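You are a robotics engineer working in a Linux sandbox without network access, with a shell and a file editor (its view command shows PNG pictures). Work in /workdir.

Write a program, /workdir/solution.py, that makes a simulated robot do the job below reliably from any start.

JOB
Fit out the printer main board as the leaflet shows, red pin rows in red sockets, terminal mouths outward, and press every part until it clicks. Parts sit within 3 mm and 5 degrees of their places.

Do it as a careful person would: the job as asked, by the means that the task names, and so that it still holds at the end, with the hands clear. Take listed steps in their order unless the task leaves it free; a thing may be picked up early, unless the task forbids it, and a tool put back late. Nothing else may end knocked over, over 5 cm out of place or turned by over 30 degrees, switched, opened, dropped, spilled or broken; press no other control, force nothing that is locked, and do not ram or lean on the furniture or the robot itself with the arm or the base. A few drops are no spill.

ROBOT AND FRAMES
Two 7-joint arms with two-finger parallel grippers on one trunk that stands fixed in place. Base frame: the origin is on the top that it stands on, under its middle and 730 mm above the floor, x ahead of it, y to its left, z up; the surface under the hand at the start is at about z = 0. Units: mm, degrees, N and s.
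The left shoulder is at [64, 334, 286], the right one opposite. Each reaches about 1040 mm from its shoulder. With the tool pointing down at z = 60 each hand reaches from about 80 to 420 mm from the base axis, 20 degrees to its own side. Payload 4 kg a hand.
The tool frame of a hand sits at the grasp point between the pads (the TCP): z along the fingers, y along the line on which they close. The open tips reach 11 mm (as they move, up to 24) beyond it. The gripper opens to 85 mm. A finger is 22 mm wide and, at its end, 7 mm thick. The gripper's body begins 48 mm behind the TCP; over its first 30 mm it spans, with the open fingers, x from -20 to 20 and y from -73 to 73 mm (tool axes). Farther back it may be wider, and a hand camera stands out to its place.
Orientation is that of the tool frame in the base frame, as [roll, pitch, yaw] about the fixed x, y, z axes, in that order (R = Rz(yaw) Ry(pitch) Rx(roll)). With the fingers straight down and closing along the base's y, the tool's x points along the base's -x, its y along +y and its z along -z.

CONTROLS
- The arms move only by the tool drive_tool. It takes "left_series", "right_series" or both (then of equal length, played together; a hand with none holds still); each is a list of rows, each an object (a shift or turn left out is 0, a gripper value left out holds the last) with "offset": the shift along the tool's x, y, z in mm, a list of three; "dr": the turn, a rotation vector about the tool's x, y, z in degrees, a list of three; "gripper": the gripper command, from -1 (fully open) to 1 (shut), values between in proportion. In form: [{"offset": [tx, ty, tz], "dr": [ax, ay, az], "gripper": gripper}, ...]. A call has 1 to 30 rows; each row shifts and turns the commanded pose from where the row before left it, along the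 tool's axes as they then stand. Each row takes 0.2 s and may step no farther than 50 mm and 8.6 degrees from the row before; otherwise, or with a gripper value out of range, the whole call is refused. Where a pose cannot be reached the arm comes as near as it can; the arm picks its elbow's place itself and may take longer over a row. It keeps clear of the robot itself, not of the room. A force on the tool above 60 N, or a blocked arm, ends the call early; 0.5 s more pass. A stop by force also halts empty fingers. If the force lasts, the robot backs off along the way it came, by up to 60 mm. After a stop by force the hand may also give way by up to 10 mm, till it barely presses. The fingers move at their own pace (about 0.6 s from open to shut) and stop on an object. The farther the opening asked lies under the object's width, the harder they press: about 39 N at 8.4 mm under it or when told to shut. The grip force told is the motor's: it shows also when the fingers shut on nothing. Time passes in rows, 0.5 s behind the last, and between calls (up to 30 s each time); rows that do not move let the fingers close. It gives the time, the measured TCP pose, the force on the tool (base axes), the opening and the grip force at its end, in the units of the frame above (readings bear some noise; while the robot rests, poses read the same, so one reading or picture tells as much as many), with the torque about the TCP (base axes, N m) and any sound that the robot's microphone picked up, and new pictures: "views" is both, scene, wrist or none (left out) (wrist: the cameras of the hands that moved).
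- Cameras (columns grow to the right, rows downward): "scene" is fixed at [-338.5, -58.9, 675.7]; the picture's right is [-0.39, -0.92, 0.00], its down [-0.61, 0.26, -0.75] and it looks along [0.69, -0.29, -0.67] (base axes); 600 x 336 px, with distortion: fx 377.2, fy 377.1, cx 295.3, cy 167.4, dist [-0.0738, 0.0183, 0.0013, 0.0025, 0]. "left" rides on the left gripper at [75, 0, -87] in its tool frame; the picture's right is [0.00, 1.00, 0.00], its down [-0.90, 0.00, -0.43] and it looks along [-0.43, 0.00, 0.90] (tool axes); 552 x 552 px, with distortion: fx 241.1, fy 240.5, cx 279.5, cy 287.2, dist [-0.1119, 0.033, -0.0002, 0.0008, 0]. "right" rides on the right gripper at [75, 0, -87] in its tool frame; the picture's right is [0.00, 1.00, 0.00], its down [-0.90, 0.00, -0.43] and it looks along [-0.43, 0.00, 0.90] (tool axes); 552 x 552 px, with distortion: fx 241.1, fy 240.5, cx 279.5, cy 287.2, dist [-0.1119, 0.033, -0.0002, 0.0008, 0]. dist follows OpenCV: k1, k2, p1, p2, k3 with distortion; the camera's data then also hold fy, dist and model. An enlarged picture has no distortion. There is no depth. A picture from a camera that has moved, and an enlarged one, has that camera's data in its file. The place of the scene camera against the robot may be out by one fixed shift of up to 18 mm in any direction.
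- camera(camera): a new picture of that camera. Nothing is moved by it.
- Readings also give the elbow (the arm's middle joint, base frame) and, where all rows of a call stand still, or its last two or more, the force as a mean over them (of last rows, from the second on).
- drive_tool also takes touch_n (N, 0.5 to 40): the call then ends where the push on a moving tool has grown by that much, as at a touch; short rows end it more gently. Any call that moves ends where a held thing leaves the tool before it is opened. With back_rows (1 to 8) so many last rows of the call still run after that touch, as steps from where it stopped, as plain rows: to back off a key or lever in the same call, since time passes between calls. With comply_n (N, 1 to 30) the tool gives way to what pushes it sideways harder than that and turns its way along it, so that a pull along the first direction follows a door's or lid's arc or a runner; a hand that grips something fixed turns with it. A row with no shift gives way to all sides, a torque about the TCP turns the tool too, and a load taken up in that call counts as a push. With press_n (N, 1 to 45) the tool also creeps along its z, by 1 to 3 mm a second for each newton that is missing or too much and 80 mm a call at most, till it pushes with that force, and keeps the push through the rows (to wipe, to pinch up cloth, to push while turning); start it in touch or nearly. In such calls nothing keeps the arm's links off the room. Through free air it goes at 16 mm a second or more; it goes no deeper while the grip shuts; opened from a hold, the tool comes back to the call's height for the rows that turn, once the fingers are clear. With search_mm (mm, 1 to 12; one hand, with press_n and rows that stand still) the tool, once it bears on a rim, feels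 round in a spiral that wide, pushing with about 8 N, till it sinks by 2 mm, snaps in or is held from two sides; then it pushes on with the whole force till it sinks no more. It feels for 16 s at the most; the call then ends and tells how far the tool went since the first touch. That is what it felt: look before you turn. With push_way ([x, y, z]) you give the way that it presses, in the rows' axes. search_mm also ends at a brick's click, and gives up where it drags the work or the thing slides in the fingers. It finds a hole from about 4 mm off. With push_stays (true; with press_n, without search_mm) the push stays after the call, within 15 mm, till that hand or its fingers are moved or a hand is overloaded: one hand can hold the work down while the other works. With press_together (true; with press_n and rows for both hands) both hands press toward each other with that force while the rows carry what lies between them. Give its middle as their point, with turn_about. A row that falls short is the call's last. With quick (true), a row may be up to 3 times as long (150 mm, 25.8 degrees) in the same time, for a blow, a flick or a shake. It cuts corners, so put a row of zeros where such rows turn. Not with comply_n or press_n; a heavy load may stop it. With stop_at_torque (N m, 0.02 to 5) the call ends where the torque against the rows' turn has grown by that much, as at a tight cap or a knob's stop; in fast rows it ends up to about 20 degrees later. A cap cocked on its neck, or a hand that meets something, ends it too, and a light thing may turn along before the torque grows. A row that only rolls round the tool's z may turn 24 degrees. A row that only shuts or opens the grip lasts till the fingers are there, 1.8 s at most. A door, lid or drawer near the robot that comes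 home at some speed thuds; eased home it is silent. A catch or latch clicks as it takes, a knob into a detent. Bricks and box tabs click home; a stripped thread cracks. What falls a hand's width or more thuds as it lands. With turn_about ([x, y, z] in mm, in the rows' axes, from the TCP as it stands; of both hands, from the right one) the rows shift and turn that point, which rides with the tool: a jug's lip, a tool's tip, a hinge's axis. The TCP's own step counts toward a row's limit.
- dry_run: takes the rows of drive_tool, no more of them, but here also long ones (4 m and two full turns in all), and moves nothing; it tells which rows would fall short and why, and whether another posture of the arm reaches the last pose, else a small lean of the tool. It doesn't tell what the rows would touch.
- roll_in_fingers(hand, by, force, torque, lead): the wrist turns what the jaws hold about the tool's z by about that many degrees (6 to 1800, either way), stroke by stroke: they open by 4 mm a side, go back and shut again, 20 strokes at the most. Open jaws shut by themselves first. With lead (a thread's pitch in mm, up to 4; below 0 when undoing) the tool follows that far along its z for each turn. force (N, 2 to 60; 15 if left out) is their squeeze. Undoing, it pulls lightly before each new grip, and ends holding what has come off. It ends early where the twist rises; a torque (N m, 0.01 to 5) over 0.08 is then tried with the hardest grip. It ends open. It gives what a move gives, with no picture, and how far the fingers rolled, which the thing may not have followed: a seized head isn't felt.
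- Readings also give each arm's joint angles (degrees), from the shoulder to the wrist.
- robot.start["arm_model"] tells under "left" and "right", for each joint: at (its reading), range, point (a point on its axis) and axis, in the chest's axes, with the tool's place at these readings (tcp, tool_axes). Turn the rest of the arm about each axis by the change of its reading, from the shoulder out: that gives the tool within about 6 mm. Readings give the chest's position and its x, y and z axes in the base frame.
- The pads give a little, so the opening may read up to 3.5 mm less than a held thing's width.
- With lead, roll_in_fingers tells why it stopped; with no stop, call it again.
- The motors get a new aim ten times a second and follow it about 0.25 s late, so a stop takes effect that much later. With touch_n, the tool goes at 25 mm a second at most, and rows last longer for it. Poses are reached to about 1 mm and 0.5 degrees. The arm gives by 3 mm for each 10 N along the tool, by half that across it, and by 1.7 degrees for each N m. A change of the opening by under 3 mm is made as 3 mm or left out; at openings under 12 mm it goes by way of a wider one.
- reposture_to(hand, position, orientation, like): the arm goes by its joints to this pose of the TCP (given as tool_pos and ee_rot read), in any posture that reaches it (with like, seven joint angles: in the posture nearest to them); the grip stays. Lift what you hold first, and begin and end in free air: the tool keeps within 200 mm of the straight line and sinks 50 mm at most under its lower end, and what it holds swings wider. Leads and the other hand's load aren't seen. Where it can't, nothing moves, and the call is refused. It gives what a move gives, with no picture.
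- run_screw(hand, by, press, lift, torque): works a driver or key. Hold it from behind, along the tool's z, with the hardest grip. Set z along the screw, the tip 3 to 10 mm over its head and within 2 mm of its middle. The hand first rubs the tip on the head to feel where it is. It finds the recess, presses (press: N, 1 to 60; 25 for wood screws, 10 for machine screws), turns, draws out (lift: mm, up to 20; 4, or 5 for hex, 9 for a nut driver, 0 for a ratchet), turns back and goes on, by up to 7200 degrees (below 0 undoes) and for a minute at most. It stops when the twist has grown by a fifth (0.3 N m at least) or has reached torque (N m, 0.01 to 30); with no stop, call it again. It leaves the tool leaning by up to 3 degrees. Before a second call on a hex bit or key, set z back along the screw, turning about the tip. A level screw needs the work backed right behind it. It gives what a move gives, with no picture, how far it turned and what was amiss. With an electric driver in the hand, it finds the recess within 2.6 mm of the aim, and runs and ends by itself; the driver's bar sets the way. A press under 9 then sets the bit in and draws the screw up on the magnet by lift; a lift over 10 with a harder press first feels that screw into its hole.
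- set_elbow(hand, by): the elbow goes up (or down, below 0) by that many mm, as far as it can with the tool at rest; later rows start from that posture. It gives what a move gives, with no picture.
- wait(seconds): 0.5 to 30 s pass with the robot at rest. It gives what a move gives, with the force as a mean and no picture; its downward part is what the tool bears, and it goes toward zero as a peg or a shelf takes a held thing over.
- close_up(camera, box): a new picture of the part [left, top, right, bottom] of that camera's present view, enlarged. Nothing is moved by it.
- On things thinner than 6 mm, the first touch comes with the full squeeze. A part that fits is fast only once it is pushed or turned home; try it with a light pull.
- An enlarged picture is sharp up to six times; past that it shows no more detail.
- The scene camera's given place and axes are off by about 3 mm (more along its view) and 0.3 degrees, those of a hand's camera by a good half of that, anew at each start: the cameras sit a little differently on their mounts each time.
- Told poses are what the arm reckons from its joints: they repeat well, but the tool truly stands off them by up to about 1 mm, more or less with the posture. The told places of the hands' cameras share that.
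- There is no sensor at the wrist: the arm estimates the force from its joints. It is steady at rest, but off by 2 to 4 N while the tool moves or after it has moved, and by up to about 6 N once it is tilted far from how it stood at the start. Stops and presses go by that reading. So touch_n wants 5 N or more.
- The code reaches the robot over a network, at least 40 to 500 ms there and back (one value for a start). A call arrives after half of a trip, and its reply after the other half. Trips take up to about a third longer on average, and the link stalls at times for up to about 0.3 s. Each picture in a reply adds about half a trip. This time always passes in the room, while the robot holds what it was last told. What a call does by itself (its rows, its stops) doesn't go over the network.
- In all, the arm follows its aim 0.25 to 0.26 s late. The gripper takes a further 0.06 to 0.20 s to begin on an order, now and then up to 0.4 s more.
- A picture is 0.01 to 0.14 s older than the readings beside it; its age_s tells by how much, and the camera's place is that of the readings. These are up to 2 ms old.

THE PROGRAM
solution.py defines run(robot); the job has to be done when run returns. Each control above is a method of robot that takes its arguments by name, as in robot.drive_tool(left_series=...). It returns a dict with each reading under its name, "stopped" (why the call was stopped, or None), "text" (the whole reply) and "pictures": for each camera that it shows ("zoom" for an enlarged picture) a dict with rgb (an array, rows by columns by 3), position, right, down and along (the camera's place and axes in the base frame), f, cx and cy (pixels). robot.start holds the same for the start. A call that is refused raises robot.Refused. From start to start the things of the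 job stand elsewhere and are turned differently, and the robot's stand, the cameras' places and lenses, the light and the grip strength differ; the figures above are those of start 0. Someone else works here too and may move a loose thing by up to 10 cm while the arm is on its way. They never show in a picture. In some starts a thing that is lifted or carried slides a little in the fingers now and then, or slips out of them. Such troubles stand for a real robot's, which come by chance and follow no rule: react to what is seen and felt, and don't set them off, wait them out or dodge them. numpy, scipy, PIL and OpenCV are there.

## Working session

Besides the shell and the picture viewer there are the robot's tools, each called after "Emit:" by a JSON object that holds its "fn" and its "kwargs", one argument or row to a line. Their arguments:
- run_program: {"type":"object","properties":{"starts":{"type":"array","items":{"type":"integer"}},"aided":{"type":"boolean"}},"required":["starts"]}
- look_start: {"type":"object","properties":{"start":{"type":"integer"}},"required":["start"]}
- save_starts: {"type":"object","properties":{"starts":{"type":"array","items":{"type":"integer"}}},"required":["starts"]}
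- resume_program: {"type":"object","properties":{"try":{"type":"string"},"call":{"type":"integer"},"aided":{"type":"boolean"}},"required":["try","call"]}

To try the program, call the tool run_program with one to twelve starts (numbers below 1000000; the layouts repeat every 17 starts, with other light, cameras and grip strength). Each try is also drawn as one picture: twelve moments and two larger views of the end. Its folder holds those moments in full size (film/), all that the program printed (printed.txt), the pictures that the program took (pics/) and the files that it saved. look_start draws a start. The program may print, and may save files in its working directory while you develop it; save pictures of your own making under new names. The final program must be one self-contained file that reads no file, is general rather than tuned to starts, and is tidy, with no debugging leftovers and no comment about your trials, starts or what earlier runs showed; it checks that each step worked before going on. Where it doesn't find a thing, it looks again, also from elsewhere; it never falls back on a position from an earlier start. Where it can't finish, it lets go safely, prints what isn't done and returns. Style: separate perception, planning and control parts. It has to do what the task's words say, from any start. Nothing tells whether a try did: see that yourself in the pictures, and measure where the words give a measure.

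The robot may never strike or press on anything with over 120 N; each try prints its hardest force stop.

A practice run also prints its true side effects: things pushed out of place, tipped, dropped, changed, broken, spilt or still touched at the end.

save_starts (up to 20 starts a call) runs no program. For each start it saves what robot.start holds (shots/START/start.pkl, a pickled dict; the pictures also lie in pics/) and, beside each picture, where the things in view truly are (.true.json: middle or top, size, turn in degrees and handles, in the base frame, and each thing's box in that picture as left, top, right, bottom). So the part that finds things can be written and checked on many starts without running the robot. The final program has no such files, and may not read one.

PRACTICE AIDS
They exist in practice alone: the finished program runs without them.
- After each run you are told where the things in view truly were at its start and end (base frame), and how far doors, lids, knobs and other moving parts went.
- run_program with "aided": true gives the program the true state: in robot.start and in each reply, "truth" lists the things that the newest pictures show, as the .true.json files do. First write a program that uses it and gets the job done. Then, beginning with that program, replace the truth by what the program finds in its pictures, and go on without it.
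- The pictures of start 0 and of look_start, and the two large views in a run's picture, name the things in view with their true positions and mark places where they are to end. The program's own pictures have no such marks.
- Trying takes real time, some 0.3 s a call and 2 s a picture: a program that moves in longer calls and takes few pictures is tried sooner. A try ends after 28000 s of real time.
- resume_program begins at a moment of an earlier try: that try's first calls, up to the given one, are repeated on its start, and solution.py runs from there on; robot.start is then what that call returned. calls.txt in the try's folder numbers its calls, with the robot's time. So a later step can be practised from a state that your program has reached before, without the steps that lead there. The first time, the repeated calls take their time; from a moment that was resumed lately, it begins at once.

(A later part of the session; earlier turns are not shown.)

```bash
cd /workdir && ls -la . src dev && wc -l src/*.py && cat src/00_head.py src/05_boxes.py src/07_shape.py
```

```text
.:
total 40
drwxr-xr-x  9 agent agent 4096 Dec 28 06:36 .
drwxr-xr-x 22 root  root  4096 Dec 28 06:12 ..
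drwxr-xr-x  3 agent agent 4096 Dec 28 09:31 dev
drwxr-xr-x  2 agent agent 4096 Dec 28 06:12 pics
drwxr-xr-x 37 agent agent 4096 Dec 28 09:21 runs
drwxr-xr-x 19 agent agent 4096 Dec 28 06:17 shots
-rw-r--r--  1 agent agent 1112 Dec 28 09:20 solution.py
drwxr-xr-x  2 agent agent 4096 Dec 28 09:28 src
drwxr-xr-x  3 agent agent 4096 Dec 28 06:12 start0
drwxr-xr-x  2 agent agent 4096 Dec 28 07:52 v

dev:
total 287472
drwxr-xr-x 3 agent agent     4096 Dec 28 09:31 .
drwxr-xr-x 9 agent agent     4096 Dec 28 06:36 ..
drwxr-xr-x 2 agent agent     4096 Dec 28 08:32 __pycache__
-rw-r--r-- 1 agent agent     1010 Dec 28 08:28 a.txt
-rw-r--r-- 1 agent agent      996 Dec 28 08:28 b.txt
-rw-r--r-- 1 agent agent    12437 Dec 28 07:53 b3_0.pkl
-rw-r--r-- 1 agent agent    12437 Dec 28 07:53 b3_7.pkl
-rw-r--r-- 1 agent agent     1185 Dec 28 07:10 board.pkl
-rw-r--r-- 1 agent agent     1010 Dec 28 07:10 board2.pkl
-rw-r--r-- 1 agent agent      199 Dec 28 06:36 build.py
-rw-r--r-- 1 agent agent    10629 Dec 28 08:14 cal.pkl
-rw-r--r-- 1 agent agent     5381 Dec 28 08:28 cal_0.pkl
-rw-r--r-- 1 agent agent     5381 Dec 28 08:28 cal_8.pkl
-rw-r--r-- 1 agent agent     3971 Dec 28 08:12 cat0.py
-rw-r--r-- 1 agent agent     2387 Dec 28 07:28 collect.py
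-rw-r--r-- 1 agent agent      731 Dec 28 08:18 dbg.py
-rw-r--r-- 1 agent agent     1761 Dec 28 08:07 dim2.py
-rw-r--r-- 1 agent agent 36584348 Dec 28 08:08 dim_bridge.pkl
-rw-r--r-- 1 agent agent 36584362 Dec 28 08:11 dim_driver.pkl
-rw-r--r-- 1 agent agent 36584262 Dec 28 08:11 dim_fan.pkl
-rw-r--r-- 1 agent agent 36584384 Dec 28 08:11 dim_green.pkl
-rw-r--r-- 1 agent agent 36584385 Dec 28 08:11 dim_orange.pkl
-rw-r--r-- 1 agent agent 36584422 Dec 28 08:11 dim_radio.pkl
-rw-r--r-- 1 agent agent 36584448 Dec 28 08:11 dim_red.pkl
-rw-r--r-- 1 agent agent 36584449 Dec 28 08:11 dim_yellow.pkl
-rw-r--r-- 1 agent agent     4468 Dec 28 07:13 dims.py
-rw-r--r-- 1 agent agent      398 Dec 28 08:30 ed.py
-rw-r--r-- 1 agent agent     2448 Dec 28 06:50 explore.py
-rw-r--r-- 1 agent agent     1769 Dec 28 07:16 fake.py
-rw-r--r-- 1 agent agent      188 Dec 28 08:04 go0.sh
-rw-r--r-- 1 agent agent    99240 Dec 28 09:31 lib.py
-rw-r--r-- 1 agent agent    33369 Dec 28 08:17 loc_0.pkl
-rw-r--r-- 1 agent agent    32369 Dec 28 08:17 loc_8.pkl
-rw-r--r-- 1 agent agent     1135 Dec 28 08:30 log.py
-rw-r--r-- 1 agent agent     1495 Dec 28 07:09 m_board.py
-rw-r--r-- 1 agent agent     1385 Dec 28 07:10 m_board2.py
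-rw-r--r-- 1 agent agent     1856 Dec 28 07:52 m_board3.py
-rw-r--r-- 1 agent agent     3032 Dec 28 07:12 m_parts.py
-rw-r--r-- 1 agent agent     1644 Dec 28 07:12 m_parts2.py
-rw-r--r-- 1 agent agent  1262281 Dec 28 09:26 o.png
-rw-r--r-- 1 agent agent     1139 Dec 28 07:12 poses.pkl
-rw-r--r-- 1 agent agent      575 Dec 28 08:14 rep0.py
-rw-r--r-- 1 agent agent      557 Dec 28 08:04 see0.py
-rw-r--r-- 1 agent agent      970 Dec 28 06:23 sheet.py
-rw-r--r-- 1 agent agent      364 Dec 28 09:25 st.py
-rw-r--r-- 1 agent agent      470 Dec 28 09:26 t1.py
-rw-r--r-- 1 agent agent      827 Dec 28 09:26 t2.py
-rw-r--r-- 1 agent agent      677 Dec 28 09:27 t3.py
-rw-r--r-- 1 agent agent      905 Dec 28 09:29 t4.py
-rw-r--r-- 1 agent agent     1157 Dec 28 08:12 t_board.py
-rw-r--r-- 1 agent agent     1692 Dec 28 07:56 t_col.py
-rw-r--r-- 1 agent agent      496 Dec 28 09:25 t_leads.py
-rw-r--r-- 1 agent agent      435 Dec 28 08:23 t_leaf.py
-rw-r--r-- 1 agent agent      654 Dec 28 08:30 t_park.py
-rw-r--r-- 1 agent agent     1929 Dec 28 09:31 t_plan.py
-rw-r--r-- 1 agent agent     1258 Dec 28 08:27 t_surv.py
-rw-r--r-- 1 agent agent     4044 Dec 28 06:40 util.py
-rw-r--r-- 1 agent agent     2518 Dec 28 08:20 vw.py

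src:
total 136
drwxr-xr-x 2 agent agent  4096 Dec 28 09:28 .
drwxr-xr-x 9 agent agent  4096 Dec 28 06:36 ..
-rw-r--r-- 1 agent agent  2535 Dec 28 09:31 00_head.py
-rw-r--r-- 1 agent agent  4306 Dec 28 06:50 05_boxes.py
-rw-r--r-- 1 agent agent  4177 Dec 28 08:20 07_shape.py
-rw-r--r-- 1 agent agent  3054 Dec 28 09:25 10_robot.py
-rw-r--r-- 1 agent agent  7363 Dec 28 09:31 12_parts.py
-rw-r--r-- 1 agent agent  4699 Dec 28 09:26 20_view.py
-rw-r--r-- 1 agent agent 16360 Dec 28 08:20 25_fit.py
-rw-r--r-- 1 agent agent  9064 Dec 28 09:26 27_find.py
-rw-r--r-- 1 agent agent  3112 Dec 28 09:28 30_world.py
-rw-r--r-- 1 agent agent  3532 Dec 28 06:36 40_kin.py
-rw-r--r-- 1 agent agent  8254 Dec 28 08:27 45_motion.py
-rw-r--r-- 1 agent agent  2398 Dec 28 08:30 47_sight.py
-rw-r--r-- 1 agent agent 16330 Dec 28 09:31 50_grips.py
-rw-r--r-- 1 agent agent  5490 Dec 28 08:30 60_arm.py
-rw-r--r-- 1 agent agent  3080 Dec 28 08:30 65_crew.py
-rw-r--r-- 1 agent agent  5486 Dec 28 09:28 70_scout.py
   93 src/00_head.py
   88 src/05_boxes.py
   79 src/07_shape.py
   66 src/10_robot.py
  125 src/12_parts.py
   99 src/20_view.py
  281 src/25_fit.py
  185 src/27_find.py
   76 src/30_world.py
   71 src/40_kin.py
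  167 src/45_motion.py
   50 src/47_sight.py
  287 src/50_grips.py
  129 src/60_arm.py
   70 src/65_crew.py
  104 src/70_scout.py
 1970 total
"""Fit out the printer main board as its leaflet shows."""
import functools
import itertools

import cv2
import numpy as np
from scipy.spatial.transform import Rotation

# ======================================================================
# Geometry
# ======================================================================

X, Y, Z = np.eye(3)


def unit(v):
    v = np.asarray(v, float)
    return v / np.maximum(np.linalg.norm(v, axis=-1, keepdims=True), 1e-12)


def turn(axis, degrees):
    """Rotation matrix about an axis."""
    return Rotation.from_rotvec(unit(axis) * np.radians(degrees)).as_matrix()


def turns(index, radians):
    """Stack of rotation matrices about one coordinate axis."""
    c, s = np.cos(radians), np.sin(radians)
    a, b = (index + 1) % 3, (index + 2) % 3
    R = np.zeros(np.shape(radians) + (3, 3))
    R[..., index, index] = 1
    R[..., a, a], R[..., a, b], R[..., b, a], R[..., b, b] = c, -s, s, c
    return R


def frame(R=None, p=(0, 0, 0)):
    """Homogeneous transform from a rotation and a place."""
    T = np.eye(4)
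    if R is not None:
        T[:3, :3] = R
    T[:3, 3] = p
    return T


def shift(x=0.0, y=0.0, z=0.0):
    return frame(p=(x, y, z))


def inverse(T):
    return frame(T[:3, :3].T, -T[:3, :3].T @ T[:3, 3])


def apply(T, points):
    return np.asarray(points, float) @ T[:3, :3].T + T[:3, 3]


def moved(T, by):
    """The pose T, shifted in the base frame."""
    return frame(T[:3, :3], T[:3, 3] + by)


def angle_between(Ta, Tb):
    c = (np.trace(Ta[:3, :3].T @ Tb[:3, :3]) - 1) / 2
    return float(np.degrees(np.arccos(np.clip(c, -1, 1))))


def distance_between(Ta, Tb):
    return float(np.linalg.norm(Ta[:3, 3] - Tb[:3, 3]))


def blend(Ta, Tb, share):
    """The pose a share of the way from Ta to Tb."""
    vec = Rotation.from_matrix(Ta[:3, :3].T @ Tb[:3, :3]).as_rotvec()
    R = Ta[:3, :3] @ Rotation.from_rotvec(vec * share).as_matrix()
    return frame(R, Ta[:3, 3] + (Tb[:3, 3] - Ta[:3, 3]) * share)


def aligning(a, b):
    """The least rotation that takes direction a to direction b."""
    a, b = unit(a), unit(b)
    axis = np.cross(a, b)
    if np.linalg.norm(axis) < 1e-9:
        if a @ b > 0:
            return np.eye(3)
        axis = np.cross(a, X if abs(a[0]) < 0.9 else Y)
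    return turn(axis, np.degrees(np.arccos(np.clip(a @ b, -1, 1))))


def pointing_down(yaw, lean=0.0):
    """Tool orientation: fingers down, camera toward the yaw, leaning about the closing line."""
    return turn(Z, yaw) @ turn(X, 180) @ turn(Y, lean)


class Boxes:
    """A set of oriented boxes: middles, rotations and half sizes."""

    def __init__(self, middle=(), rotation=(), half=()):
        self.middle = np.asarray(middle, float).reshape(-1, 3)
        self.rotation = np.asarray(rotation, float).reshape(-1, 3, 3)
        self.half = np.asarray(half, float).reshape(-1, 3)

    @classmethod
    def spanning(cls, spans):
        """From rows of (x0, x1, y0, y1, z0, z1)."""
        s = np.sort(np.asarray(spans, float).reshape(-1, 3, 2), axis=2)
        return cls(s.mean(axis=2), np.tile(np.eye(3), (len(s), 1, 1)), (s[:, :, 1] - s[:, :, 0]) / 2)

    @classmethod
    def column(cls, x, y, radius, z0, z1):
        """Four crossed boxes that cover an upright cylinder."""
        half = [radius, radius * np.sin(np.pi / 8), (z1 - z0) / 2]
        return cls([[x, y, (z0 + z1) / 2]] * 4, turns(2, np.arange(4) * np.pi / 4), [half] * 4)

    def __len__(self):
        return len(self.middle)

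    def __add__(self, other):
        return Boxes(np.vstack([self.middle, other.middle]), np.vstack([self.rotation, other.rotation]),
                     np.vstack([self.half, other.half]))

    def __getitem__(self, which):
        return Boxes(self.middle[which], self.rotation[which], self.half[which])

    def at(self, T):
        """The boxes carried to a pose, or to each of a stack of poses."""
        T = np.asarray(T).reshape(-1, 1, 4, 4)
        R = T[..., :3, :3]
        middle = (R @ self.middle[..., None])[..., 0] + T[..., :3, 3]
        return Boxes(middle, R @ self.rotation, np.tile(self.half, (len(T), 1)))

    def grown(self, by):
        return Boxes(self.middle, self.rotation, self.half + by)

    def corners(self):
        signs = np.array(list(itertools.product((-1, 1), repeat=3)))
        local = signs[None] * self.half[:, None]
        return (local @ self.rotation.transpose(0, 2, 1) + self.middle[:, None]).reshape(-1, 3)

    def distances(self, points):
        """Distance of each point to each box (zero inside)."""
        points = np.reshape(points, (-1, 3))
        local = (points[None] - self.middle[:, None]) @ self.rotation
        return np.linalg.norm(np.maximum(np.abs(local) - self.half[:, None], 0), axis=2).T

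    def clearances(self, other, far=20.0):
        """For each of these boxes, its least gap to the others (below 0 if they overlap), up to far."""
        result = np.full(len(self), float(far))
        if not len(other) or not len(self):
            return result
        reach = np.linalg.norm(self.half, axis=1)
        i, j = np.nonzero(other.distances(self.middle) < reach[:, None] + far)
        if not len(i):
            return result
        back = self.rotation[i].transpose(0, 2, 1)
        R = back @ other.rotation[j]
        t = (back @ (other.middle[j] - self.middle[i])[..., None])[..., 0]
        a, b, size = self.half[i], other.half[j], np.abs(R)
        gap = np.maximum((np.abs(t) - a - (size @ b[..., None])[..., 0]).max(axis=1),
                         (np.abs(t[:, None] @ R) - a[:, None] @ size - b[:, None])[:, 0].max(axis=1))
        n, p = [1, 2, 0], [2, 0, 1]
        cross = (np.abs(t[:, p, None] * R[:, n] - t[:, n, None] * R[:, p])
                 - a[:, n, None] * size[:, p] - a[:, p, None] * size[:, n]
                 - b[:, None, n] * size[:, :, p] - b[:, None, p] * size[:, :, n])
        length = np.sqrt(np.maximum(1 - R ** 2, 0))
        cross = np.where(length > 0.02, cross / np.maximum(length, 0.02), -np.inf)
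        np.minimum.at(result, i, np.maximum(gap, cross.max(axis=(1, 2))))
        return result

    def entries(self, origin, directions):
        """Where rays origin + t * direction enter each box: t (inf if they miss), rays by boxes."""
        start = ((origin - self.middle)[:, None] @ self.rotation)
        way = directions[None] @ self.rotation
        with np.errstate(divide="ignore", invalid="ignore"):
            step = 1 / np.where(np.abs(way) < 1e-9, 1e-9, way)
        centre, spread = -start * step, np.abs(step) * self.half[:, None]
        near, far = centre - spread, centre + spread
        near = np.maximum(np.maximum(near[..., 0], near[..., 1]), near[..., 2])
        far = np.minimum(np.minimum(far[..., 0], far[..., 1]), far[..., 2])
        return np.where((near < far) & (near > 0), near, np.inf).T


OPEN = -1
RED, ORANGE, YELLOW, GOLD, LIME, GREEN, BLUE, NAVY, BLACK, GREY, WHITE = range(11)


def spread_directions(count):
    """Directions spread evenly over the sphere."""
    z = 1 - (2 * np.arange(count) + 1) / count
    around = np.arange(count) * np.pi * (3 - np.sqrt(5))
    return np.stack([np.sqrt(1 - z ** 2) * np.cos(around), np.sqrt(1 - z ** 2) * np.sin(around), z], axis=1)


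DIRECTIONS = spread_directions(150)


class Shape:
    """A rigid thing made of coloured boxes, with sample points on its edges and faces.

    A piece is (colour, x0, x1, y0, y1, z0, z1); the edges of vague pieces are not looked for.
    """

    def __init__(self, sharp, vague=(), spacing=1.0, skin_points=560):
        pieces, self.skin_points = list(sharp) + list(vague), skin_points
        self.colours = np.array([piece[0] for piece in pieces])
        self.boxes = Boxes.spanning([piece[1:] for piece in pieces])
        corners = self.boxes.corners()
        self.low, self.high = corners.min(axis=0), corners.max(axis=0)
        self.middle = (self.low + self.high) / 2
        self.radius = float(np.linalg.norm(corners - self.middle, axis=1).max())
        self.sample_edges(len(sharp), spacing)

    def colour_at(self, points):
        """The colour of the piece that holds each point, or OPEN."""
        inside = self.boxes.distances(points) == 0
        return np.where(inside.any(axis=1), self.colours[inside.argmax(axis=1)], OPEN)

    def first_hits(self, eye, directions):
        """Range and colour of what rays from the eye meet, all in the shape's frame."""
        entries = self.boxes.entries(eye, directions)
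        ranges = entries.min(axis=1)
        return ranges, np.where(np.isfinite(ranges), self.colours[entries.argmin(axis=1)], OPEN)

    def sample_edges(self, count, spacing):
        rows = []
        for box, axis, b, c in itertools.product(range(count), range(3), (-1, 1), (-1, 1)):
            n = int(round(2 * self.boxes.half[box, axis] / spacing))
            rows += [(box, axis, *np.roll([(2 * i + 1) / n - 1, b, c], axis)) for i in range(n)]
        rows = np.array(rows)
        box, axis = rows[:, 0].astype(int), rows[:, 1].astype(int)
        points = self.boxes.middle[box] + rows[:, 2:] * self.boxes.half[box]
        around = np.stack([b * np.eye(3)[(axis + 1) % 3] + c * np.eye(3)[(axis + 2) % 3]
                           for b, c in ((1, 1), (1, -1), (-1, -1), (-1, 1))], axis=1)
        seen = self.colour_at(points[:, None] + 0.004 * around).reshape(-1, 4)
        free = seen == OPEN
        one_colour = np.where(free, 99, seen).min(axis=1) == seen.max(axis=1)
        real = free.any(axis=1) & ~((free.sum(axis=1) == 2) & one_colour)
        self.edge_points, self.edge_ways = points[real], np.eye(3)[axis[real]]
        self.edge_probes = (points + 0.03 * unit((around * free[..., None]).sum(axis=1)))[real]
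        self.edge_source = rows[real]

    def skin(self):
        """Points spread over the surface: places, area vectors, colours, and from where each shows."""
        count, half = self.skin_points, self.boxes.half
        areas = np.repeat(4 * half.prod(axis=1, keepdims=True) / half, 2, axis=1).ravel()
        shares = areas ** 0.8 / np.sum(areas ** 0.8)
        face = np.searchsorted(np.cumsum(shares), (np.arange(count) + 0.5) / count)
        box, normals = face // 6, np.eye(3)[face % 6 // 2] * (face % 2 * 2 - 1)[:, None]
        steps = (np.arange(count)[:, None] * [0.8191725, 0.6710436, 0.5497005] + 0.4) % 1 * 2 - 1
        points = self.boxes.middle[box] + np.where(normals != 0, normals, steps) * half[box]
        bare = self.colour_at(points + 0.01 * normals) == OPEN
        points, normals, colours = points[bare], normals[bare], self.colours[box[bare]]
        shows = []
        for eye in self.middle + DIRECTIONS * 12 * self.radius:
            sight = points + 0.02 * normals - eye
            hidden = self.first_hits(eye, unit(sight))[0] < np.linalg.norm(sight, axis=1)
            shows.append(~hidden | (np.sum(sight * normals, axis=1) > 0))
        return points, normals * (areas / shares / count)[face[bare], None], colours, np.array(shows)
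```

```bash
cd /workdir && cat src/10_robot.py src/12_parts.py
```

```text
# ======================================================================
# What is known beforehand: the robot and its cell
# ======================================================================

HANDS = ("left", "right")
FULL_OPENING = 85.0
PAD_HALF_WIDTH, PAD_LENGTH, PAD_THICKNESS = 11.0, 37.5, 7.5
CAMERA_MOUNT = frame(np.array([[0, 1, 0], [-0.9026, 0, -0.4305], [-0.4305, 0, 0.9026]]).T, (75, 0, -87.4))
BENCH = frame(turn(Z, -45))        # x runs along the wall behind the bench, y toward it
WALL_CLEAR_TO = 415.0              # the whiteboard's tray stands out to here
SURVEY_HEIGHT = 335.0              # the hands are above anything on the bench here
PARKED = {"left": frame(pointing_down(225), (250, 150, 350)), "right": frame(pointing_down(135), (260, -660, 340))}


def on_bench(u, v, z):
    return apply(BENCH, np.stack(np.broadcast_arrays(u, v, z), axis=-1))


def tip_reach(opening):
    """How far the finger tips lie beyond the TCP; the fingers swing on an arc."""
    return np.sqrt(57.15 ** 2 - (opening / 2 - 4.9) ** 2) - 32.5


def both_sides(spans):
    return spans + [(x0, x1, -y0, -y1, z0, z1) for x0, x1, y0, y1, z0, z1 in spans]


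def pad_boxes(narrow, wide=None):
    """The space the pads sweep between two openings, in the tool frame."""
    wide = narrow if wide is None else wide
    tip = max(tip_reach(narrow), tip_reach(wide))
    return Boxes.spanning(both_sides([(-PAD_HALF_WIDTH, PAD_HALF_WIDTH, narrow / 2, wide / 2 + PAD_THICKNESS,
                                       tip_reach(wide) - PAD_LENGTH, tip)]))


def finger_boxes(narrow, wide=None):
    wide = narrow if wide is None else wide
    tip, inner, outer = tip_reach(narrow), narrow / 2, wide / 2
    return pad_boxes(narrow, wide) + Boxes.spanning(both_sides([
        (-7.5, 7.5, inner + 7, outer + 13.5, tip - 40, tip - 6.5),
        (-14.5, 14.5, inner, outer + 20, tip - 62, tip_reach(wide) - 36),
        (-14.5, 14.5, inner, outer + 33, tip - 62, tip_reach(wide) - 43)]))


HAND_BODY = Boxes.spanning([
    (-20, 20, -56, 56, -75, -37), (-20, 20, -73, 73, -100, -50),
    (-38, 38, -27, 27, -260, -98), (-27, 27, -38, 38, -260, -98),
    (-56, -30, -14, 14, -123, -81), (63, 100, -15, 15, -118, -80),
    (30, 80, -46, 46, -172, -105)]).grown(4)
HAND_BALLS = np.array([(0, 0, -235, 45), (20, 0, -160, 68), (0, 0, -85, 75), (82, 0, -98, 28), (0, 0, -15, 50)], float)


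def hand_boxes(narrow, wide=None):
    return finger_boxes(narrow, wide) + HAND_BODY


def cell_boxes():
    """The wall, the shelf on it with its brace, the next bench and the trunk."""
    wall = Boxes.spanning([(-1500, 1500, WALL_CLEAR_TO, 900, -100, 1500), (-1500, -295, 80, 900, 735, 1500),
                           (-1500, -335, 140, 900, 600, 735), (-1500, -335, -320, 900, -100, 350)]).at(BENCH)
    pole = Boxes.spanning([(-24, 24, -24, 24, 0, 660), (-70, 90, -90, 90, 620, 800)])
    trunk = (Boxes.column(0, 0, 50, 0, 80) + Boxes.spanning([(-100, 80, -32, 32, 76, 112)])
             + pole.at(frame(turn(Y, -14), (0, 0, 100))))
    return wall + trunk.grown(5)


# ======================================================================
# What is known beforehand: the kit and the leaflet's steps
# ======================================================================

ANY_WAY = np.array([aligning(Z, way) @ turn(Z, spin) for way in spread_directions(130) for spin in range(0, 360, 18)])
UPRIGHT = np.array([turn(Z, spin) for spin in range(0, 360, 4)])


class Kind:
    """A kind of thing: how it looks, the room it takes, and the sides (their normals) it can lie on.

    Its origin is in the middle of its underside. Its body may be gripped, its pins may not. It looks much the
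    same when turned about z by a multiple of the period; twins are the other poses that it can be mistaken in.
    """

    def __init__(self, name, shape, body, pins=(), marks=(), period=360, twins=(), rests=(Z,), ways=ANY_WAY):
        self.name, self.shape, self.marks = name, shape, marks
        self.body, self.solid = Boxes.spanning(body), Boxes.spanning(list(body) + list(pins))
        self.alike = [turn(Z, angle) for angle in range(0, 360, period)]
        self.twins, self.rests, self.ways = twins, rests, ways


def span(length, width, z0, z1, x=0.0, y=0.0):
    return x - length / 2, x + length / 2, y - width / 2, y + width / 2, z0, z1


def half_turn(axis, z=0.0):
    return shift(z=z) @ frame(turn(axis, 180)) @ shift(z=-z)


def pin_rows(apart):
    """The two rows of pins under a module, the red one toward -x."""
    pieces = []
    for colour, x in ((RED, -apart / 2), (BLACK, apart / 2)):
        pieces += [(colour, *span(2.4, 20.25, 6, 8.5, x)), (colour, *span(2.4, 20.25, 10.1, 10.2, x))]
        pieces += [(GOLD, *span(0.64, 0.64, 0, 11.45, x, (i - 3.5) * 2.54)) for i in range(8)]
    return pieces


def fuse(name, colour):
    pieces = [(colour, *span(18.4, 3.8, 6.6, 16.6)), (colour, *span(18.8, 5.2, 16.6, 18.9))]
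    pieces += [(GREY, *span(5.35, 0.6, 0, 6.6, x)) for x in (-4.62, 4.62)]
    return Kind(name, Shape(pieces), [span(18.9, 4.2, 6.6, 16.6), span(19, 5.4, 16.6, 19)], [span(14.6, 0.7, 0, 6.6)],
                (colour,), 180, [half_turn(X, 12.75)], [turn(X, 86.6) @ Z, turn(X, -86.6) @ Z])


def terminal(name, colour, ways):
    """A terminal block, its mouths toward -y."""
    length, places = ways * 5.08 + 3.66, (np.arange(ways) - (ways - 1) / 2) * 5.08
    pieces = [(colour, *span(length, 12.65, 6.85, 20.5)), (colour, *span(length - 1.7, 9, 0, 6.85))]
    mouths = [(BLACK, *span(3.2, 0.2, 10.8, 15.5, x, -6.33)) for x in places]
    screws = [(GREY, *span(3, 3, 20.5, 21, x)) for x in places]
    return Kind(name, Shape(pieces + mouths, screws), [span(length - 1.7, 9, 0, 7), span(length + 0.2, 13, 7, 21)], [],
                (colour,), 180, [half_turn(Z)], [Z, Y, -Y, X, -X, -Z])


def pocket_rim(outer, inner, z0, z1):
    middle, wall = (outer + inner) / 4, (outer - inner) / 2
    return [piece for at in (-middle, middle) for piece in (span(wall, outer, z0, z1, x=at), span(outer, wall, z0, z1, y=at))]


DRIVER = Kind("stepper driver",
              Shape(pin_rows(12.7) + [(WHITE, *span(15.1, 20.25, 8.5, 10.1)), (BLUE, *span(9.1, 12.95, 10.1, 22))]),
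              [span(15.24, 20.32, 6, 10.1), span(9.1, 13, 10.1, 22)], [span(13.4, 18.5, 0, 11.5)],
              (BLUE, RED), rests=[Z, turn(Y, 104.4) @ Z, turn(Y, -104.4) @ Z, turn(X, 107.1) @ Z, turn(X, -107.1) @ Z, -Z])
RADIO = Kind("radio module",
             Shape(pin_rows(22.86) + [(NAVY, *span(25.7, 33.75, 8.5, 10.1)), (GREY, *span(13.9, 16.9, 10.1, 13.15, y=-0.5))]),
             [span(25.4, 20.32, 6, 8.5), span(25.7, 34, 8.5, 10.1), span(14, 18, 10.1, 13.2)], [span(23.5, 18.5, 0, 11.5)],
             (NAVY,), rests=[Z, turn(Y, 82.6) @ Z, turn(Y, -82.6) @ Z, -Z])
RED_FUSE, YELLOW_FUSE = fuse("red fuse", RED), fuse("yellow fuse", YELLOW)
GREEN_TERMINAL, ORANGE_TERMINAL = terminal("green terminal", LIME, 4), terminal("orange terminal", ORANGE, 2)
BRIDGE = Kind("fan bridge",
              Shape([(ORANGE, *piece) for piece in [span(164, 47.9, 0, 4.8)] + pocket_rim(46.9, 42, 4.8, 9)],
                    [(GREY, *span(28, 28, -0.02, 4.82))], spacing=2),
              [span(164, 48, 0, 5)] + pocket_rim(47, 41, 5, 9), [], (ORANGE,), 180, ways=UPRIGHT)
FAN = Kind("fan", Shape([(BLACK, *span(39.8, 39.8, 0, 13.7))], [(WHITE, *span(12, 12, 13, 13.75))], spacing=1.5),
           [span(40, 40, 0, 14)], [], (BLACK,), 90, [half_turn(X, 6.85)], [Z, X, -X, Y, -Y, -Z])

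DRIVER_PLACES = [(x, 24) for x in (-48, -24, 0, 24, 48)]
RADIO_PLACE, FUSE_PLACES, GREEN_PLACE, ORANGE_PLACE = (-47, -26), [(-5, -19), (22, -19)], (8, -40), (52, -34)
POSTS = [(-75.5, 24), (75.5, 24)]


def main_board():
    sockets = [(colour, *span(4.1, 21.7, 10, 18.5, x + side * apart / 2, y))
               for (x, y), apart in [(place, 12.7) for place in DRIVER_PLACES] + [(RADIO_PLACE, 22.86)]
               for colour, side in ((RED, -1), (BLACK, 1))]
    sockets += [(BLACK, *span(20.5, 6.8, 10, 18, *place)) for place in FUSE_PLACES]
    sockets += [(LIME, *span(26.2, 12.85, 10, 18, *GREEN_PLACE)), (ORANGE, *span(16.1, 12.85, 10, 18, *ORANGE_PLACE))]
    stripes = [(colour, *span(20.3, 2.8, 10, 10.1, x, y - 5.3)) for colour, (x, y) in zip((RED, YELLOW), FUSE_PLACES)]
    posts = [span(*size, *place) for place in POSTS for size in ((12, 12, 6, 43), (6.2, 6.2, 43, 53))]
    base, card, capacitors = span(164, 108, 0, 6), span(138, 98, 6, 10), span(104, 7, 10, 17.5, y=43)
    shape = Shape(sockets + stripes + [(GREEN, *card)], [(GREY, *piece) for piece in posts + [base]], 1.5, 1500)
    return Kind("main board", shape, [piece[1:] for piece in sockets] + posts + [base, card, capacitors],
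                marks=(RED,), ways=UPRIGHT)


BOARD = main_board()
LEAFLET_SIZE, LEAFLET_LEAN = (420, 306), 30
WORK_BOARD_SIZE, STAND_PLACES, REST_PLACES = (520, 220, 12), [(130, 70), (185, 70)], [(-211, -70), (-121, -70)]
WORK_BOARD_PIECES = [span(*WORK_BOARD_SIZE[:2], 0, 12)] + [span(10, 58, 12, 21.5, *place) for place in REST_PLACES]
WORK_BOARD = Kind("work board", Shape([(GREY, *piece) for piece in WORK_BOARD_PIECES], spacing=20), WORK_BOARD_PIECES)
STAND = Kind("fuse stand", Shape([(GREY, *span(21.3, 7.8, 0, 8)), (BLACK, *span(16.7, 3, 8, 8.02))], spacing=0.5),
             [span(21.3, 7.8, 0, 8)])


class Seat:
    """Where a kind of part goes on its carrier, how deep it sinks in, and the turns that are all the same."""

    def __init__(self, kind, carrier, place, depth, period=360):
        self.kind, self.carrier, self.depth = kind, carrier, depth
        self.poses = [frame(turn(Z, angle), place) for angle in range(0, 360, period)]


STEPS = ([Seat(DRIVER, BOARD, (*place, 12.5), 6) for place in DRIVER_PLACES]
         + [Seat(RADIO, BOARD, (*RADIO_PLACE, 12.5), 6)]
         + [Seat(kind, BOARD, (*place, 11.4), 6.6, 180) for kind, place in zip((RED_FUSE, YELLOW_FUSE), FUSE_PLACES)]
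         + [Seat(GREEN_TERMINAL, BOARD, (*GREEN_PLACE, 11.1), 6.9), Seat(ORANGE_TERMINAL, BOARD, (*ORANGE_PLACE, 11.1), 6.9),
            Seat(BRIDGE, BOARD, (0, 24, 43), 10, 180), Seat(FAN, BRIDGE, (0, 0, 5), 4, 90)])
KIT = [seat.kind for seat in STEPS]
STAND_SEATS = {kind: Seat(kind, STAND, (0, 0, 2.5), 5.5, 180) for kind in (RED_FUSE, YELLOW_FUSE)}
CUES = {NAVY: [DRIVER, RADIO], ORANGE: [BRIDGE, ORANGE_TERMINAL], YELLOW: [YELLOW_FUSE], LIME: [GREEN_TERMINAL],
        BLACK: [FAN], RED: [RED_FUSE, DRIVER, RADIO]}
```

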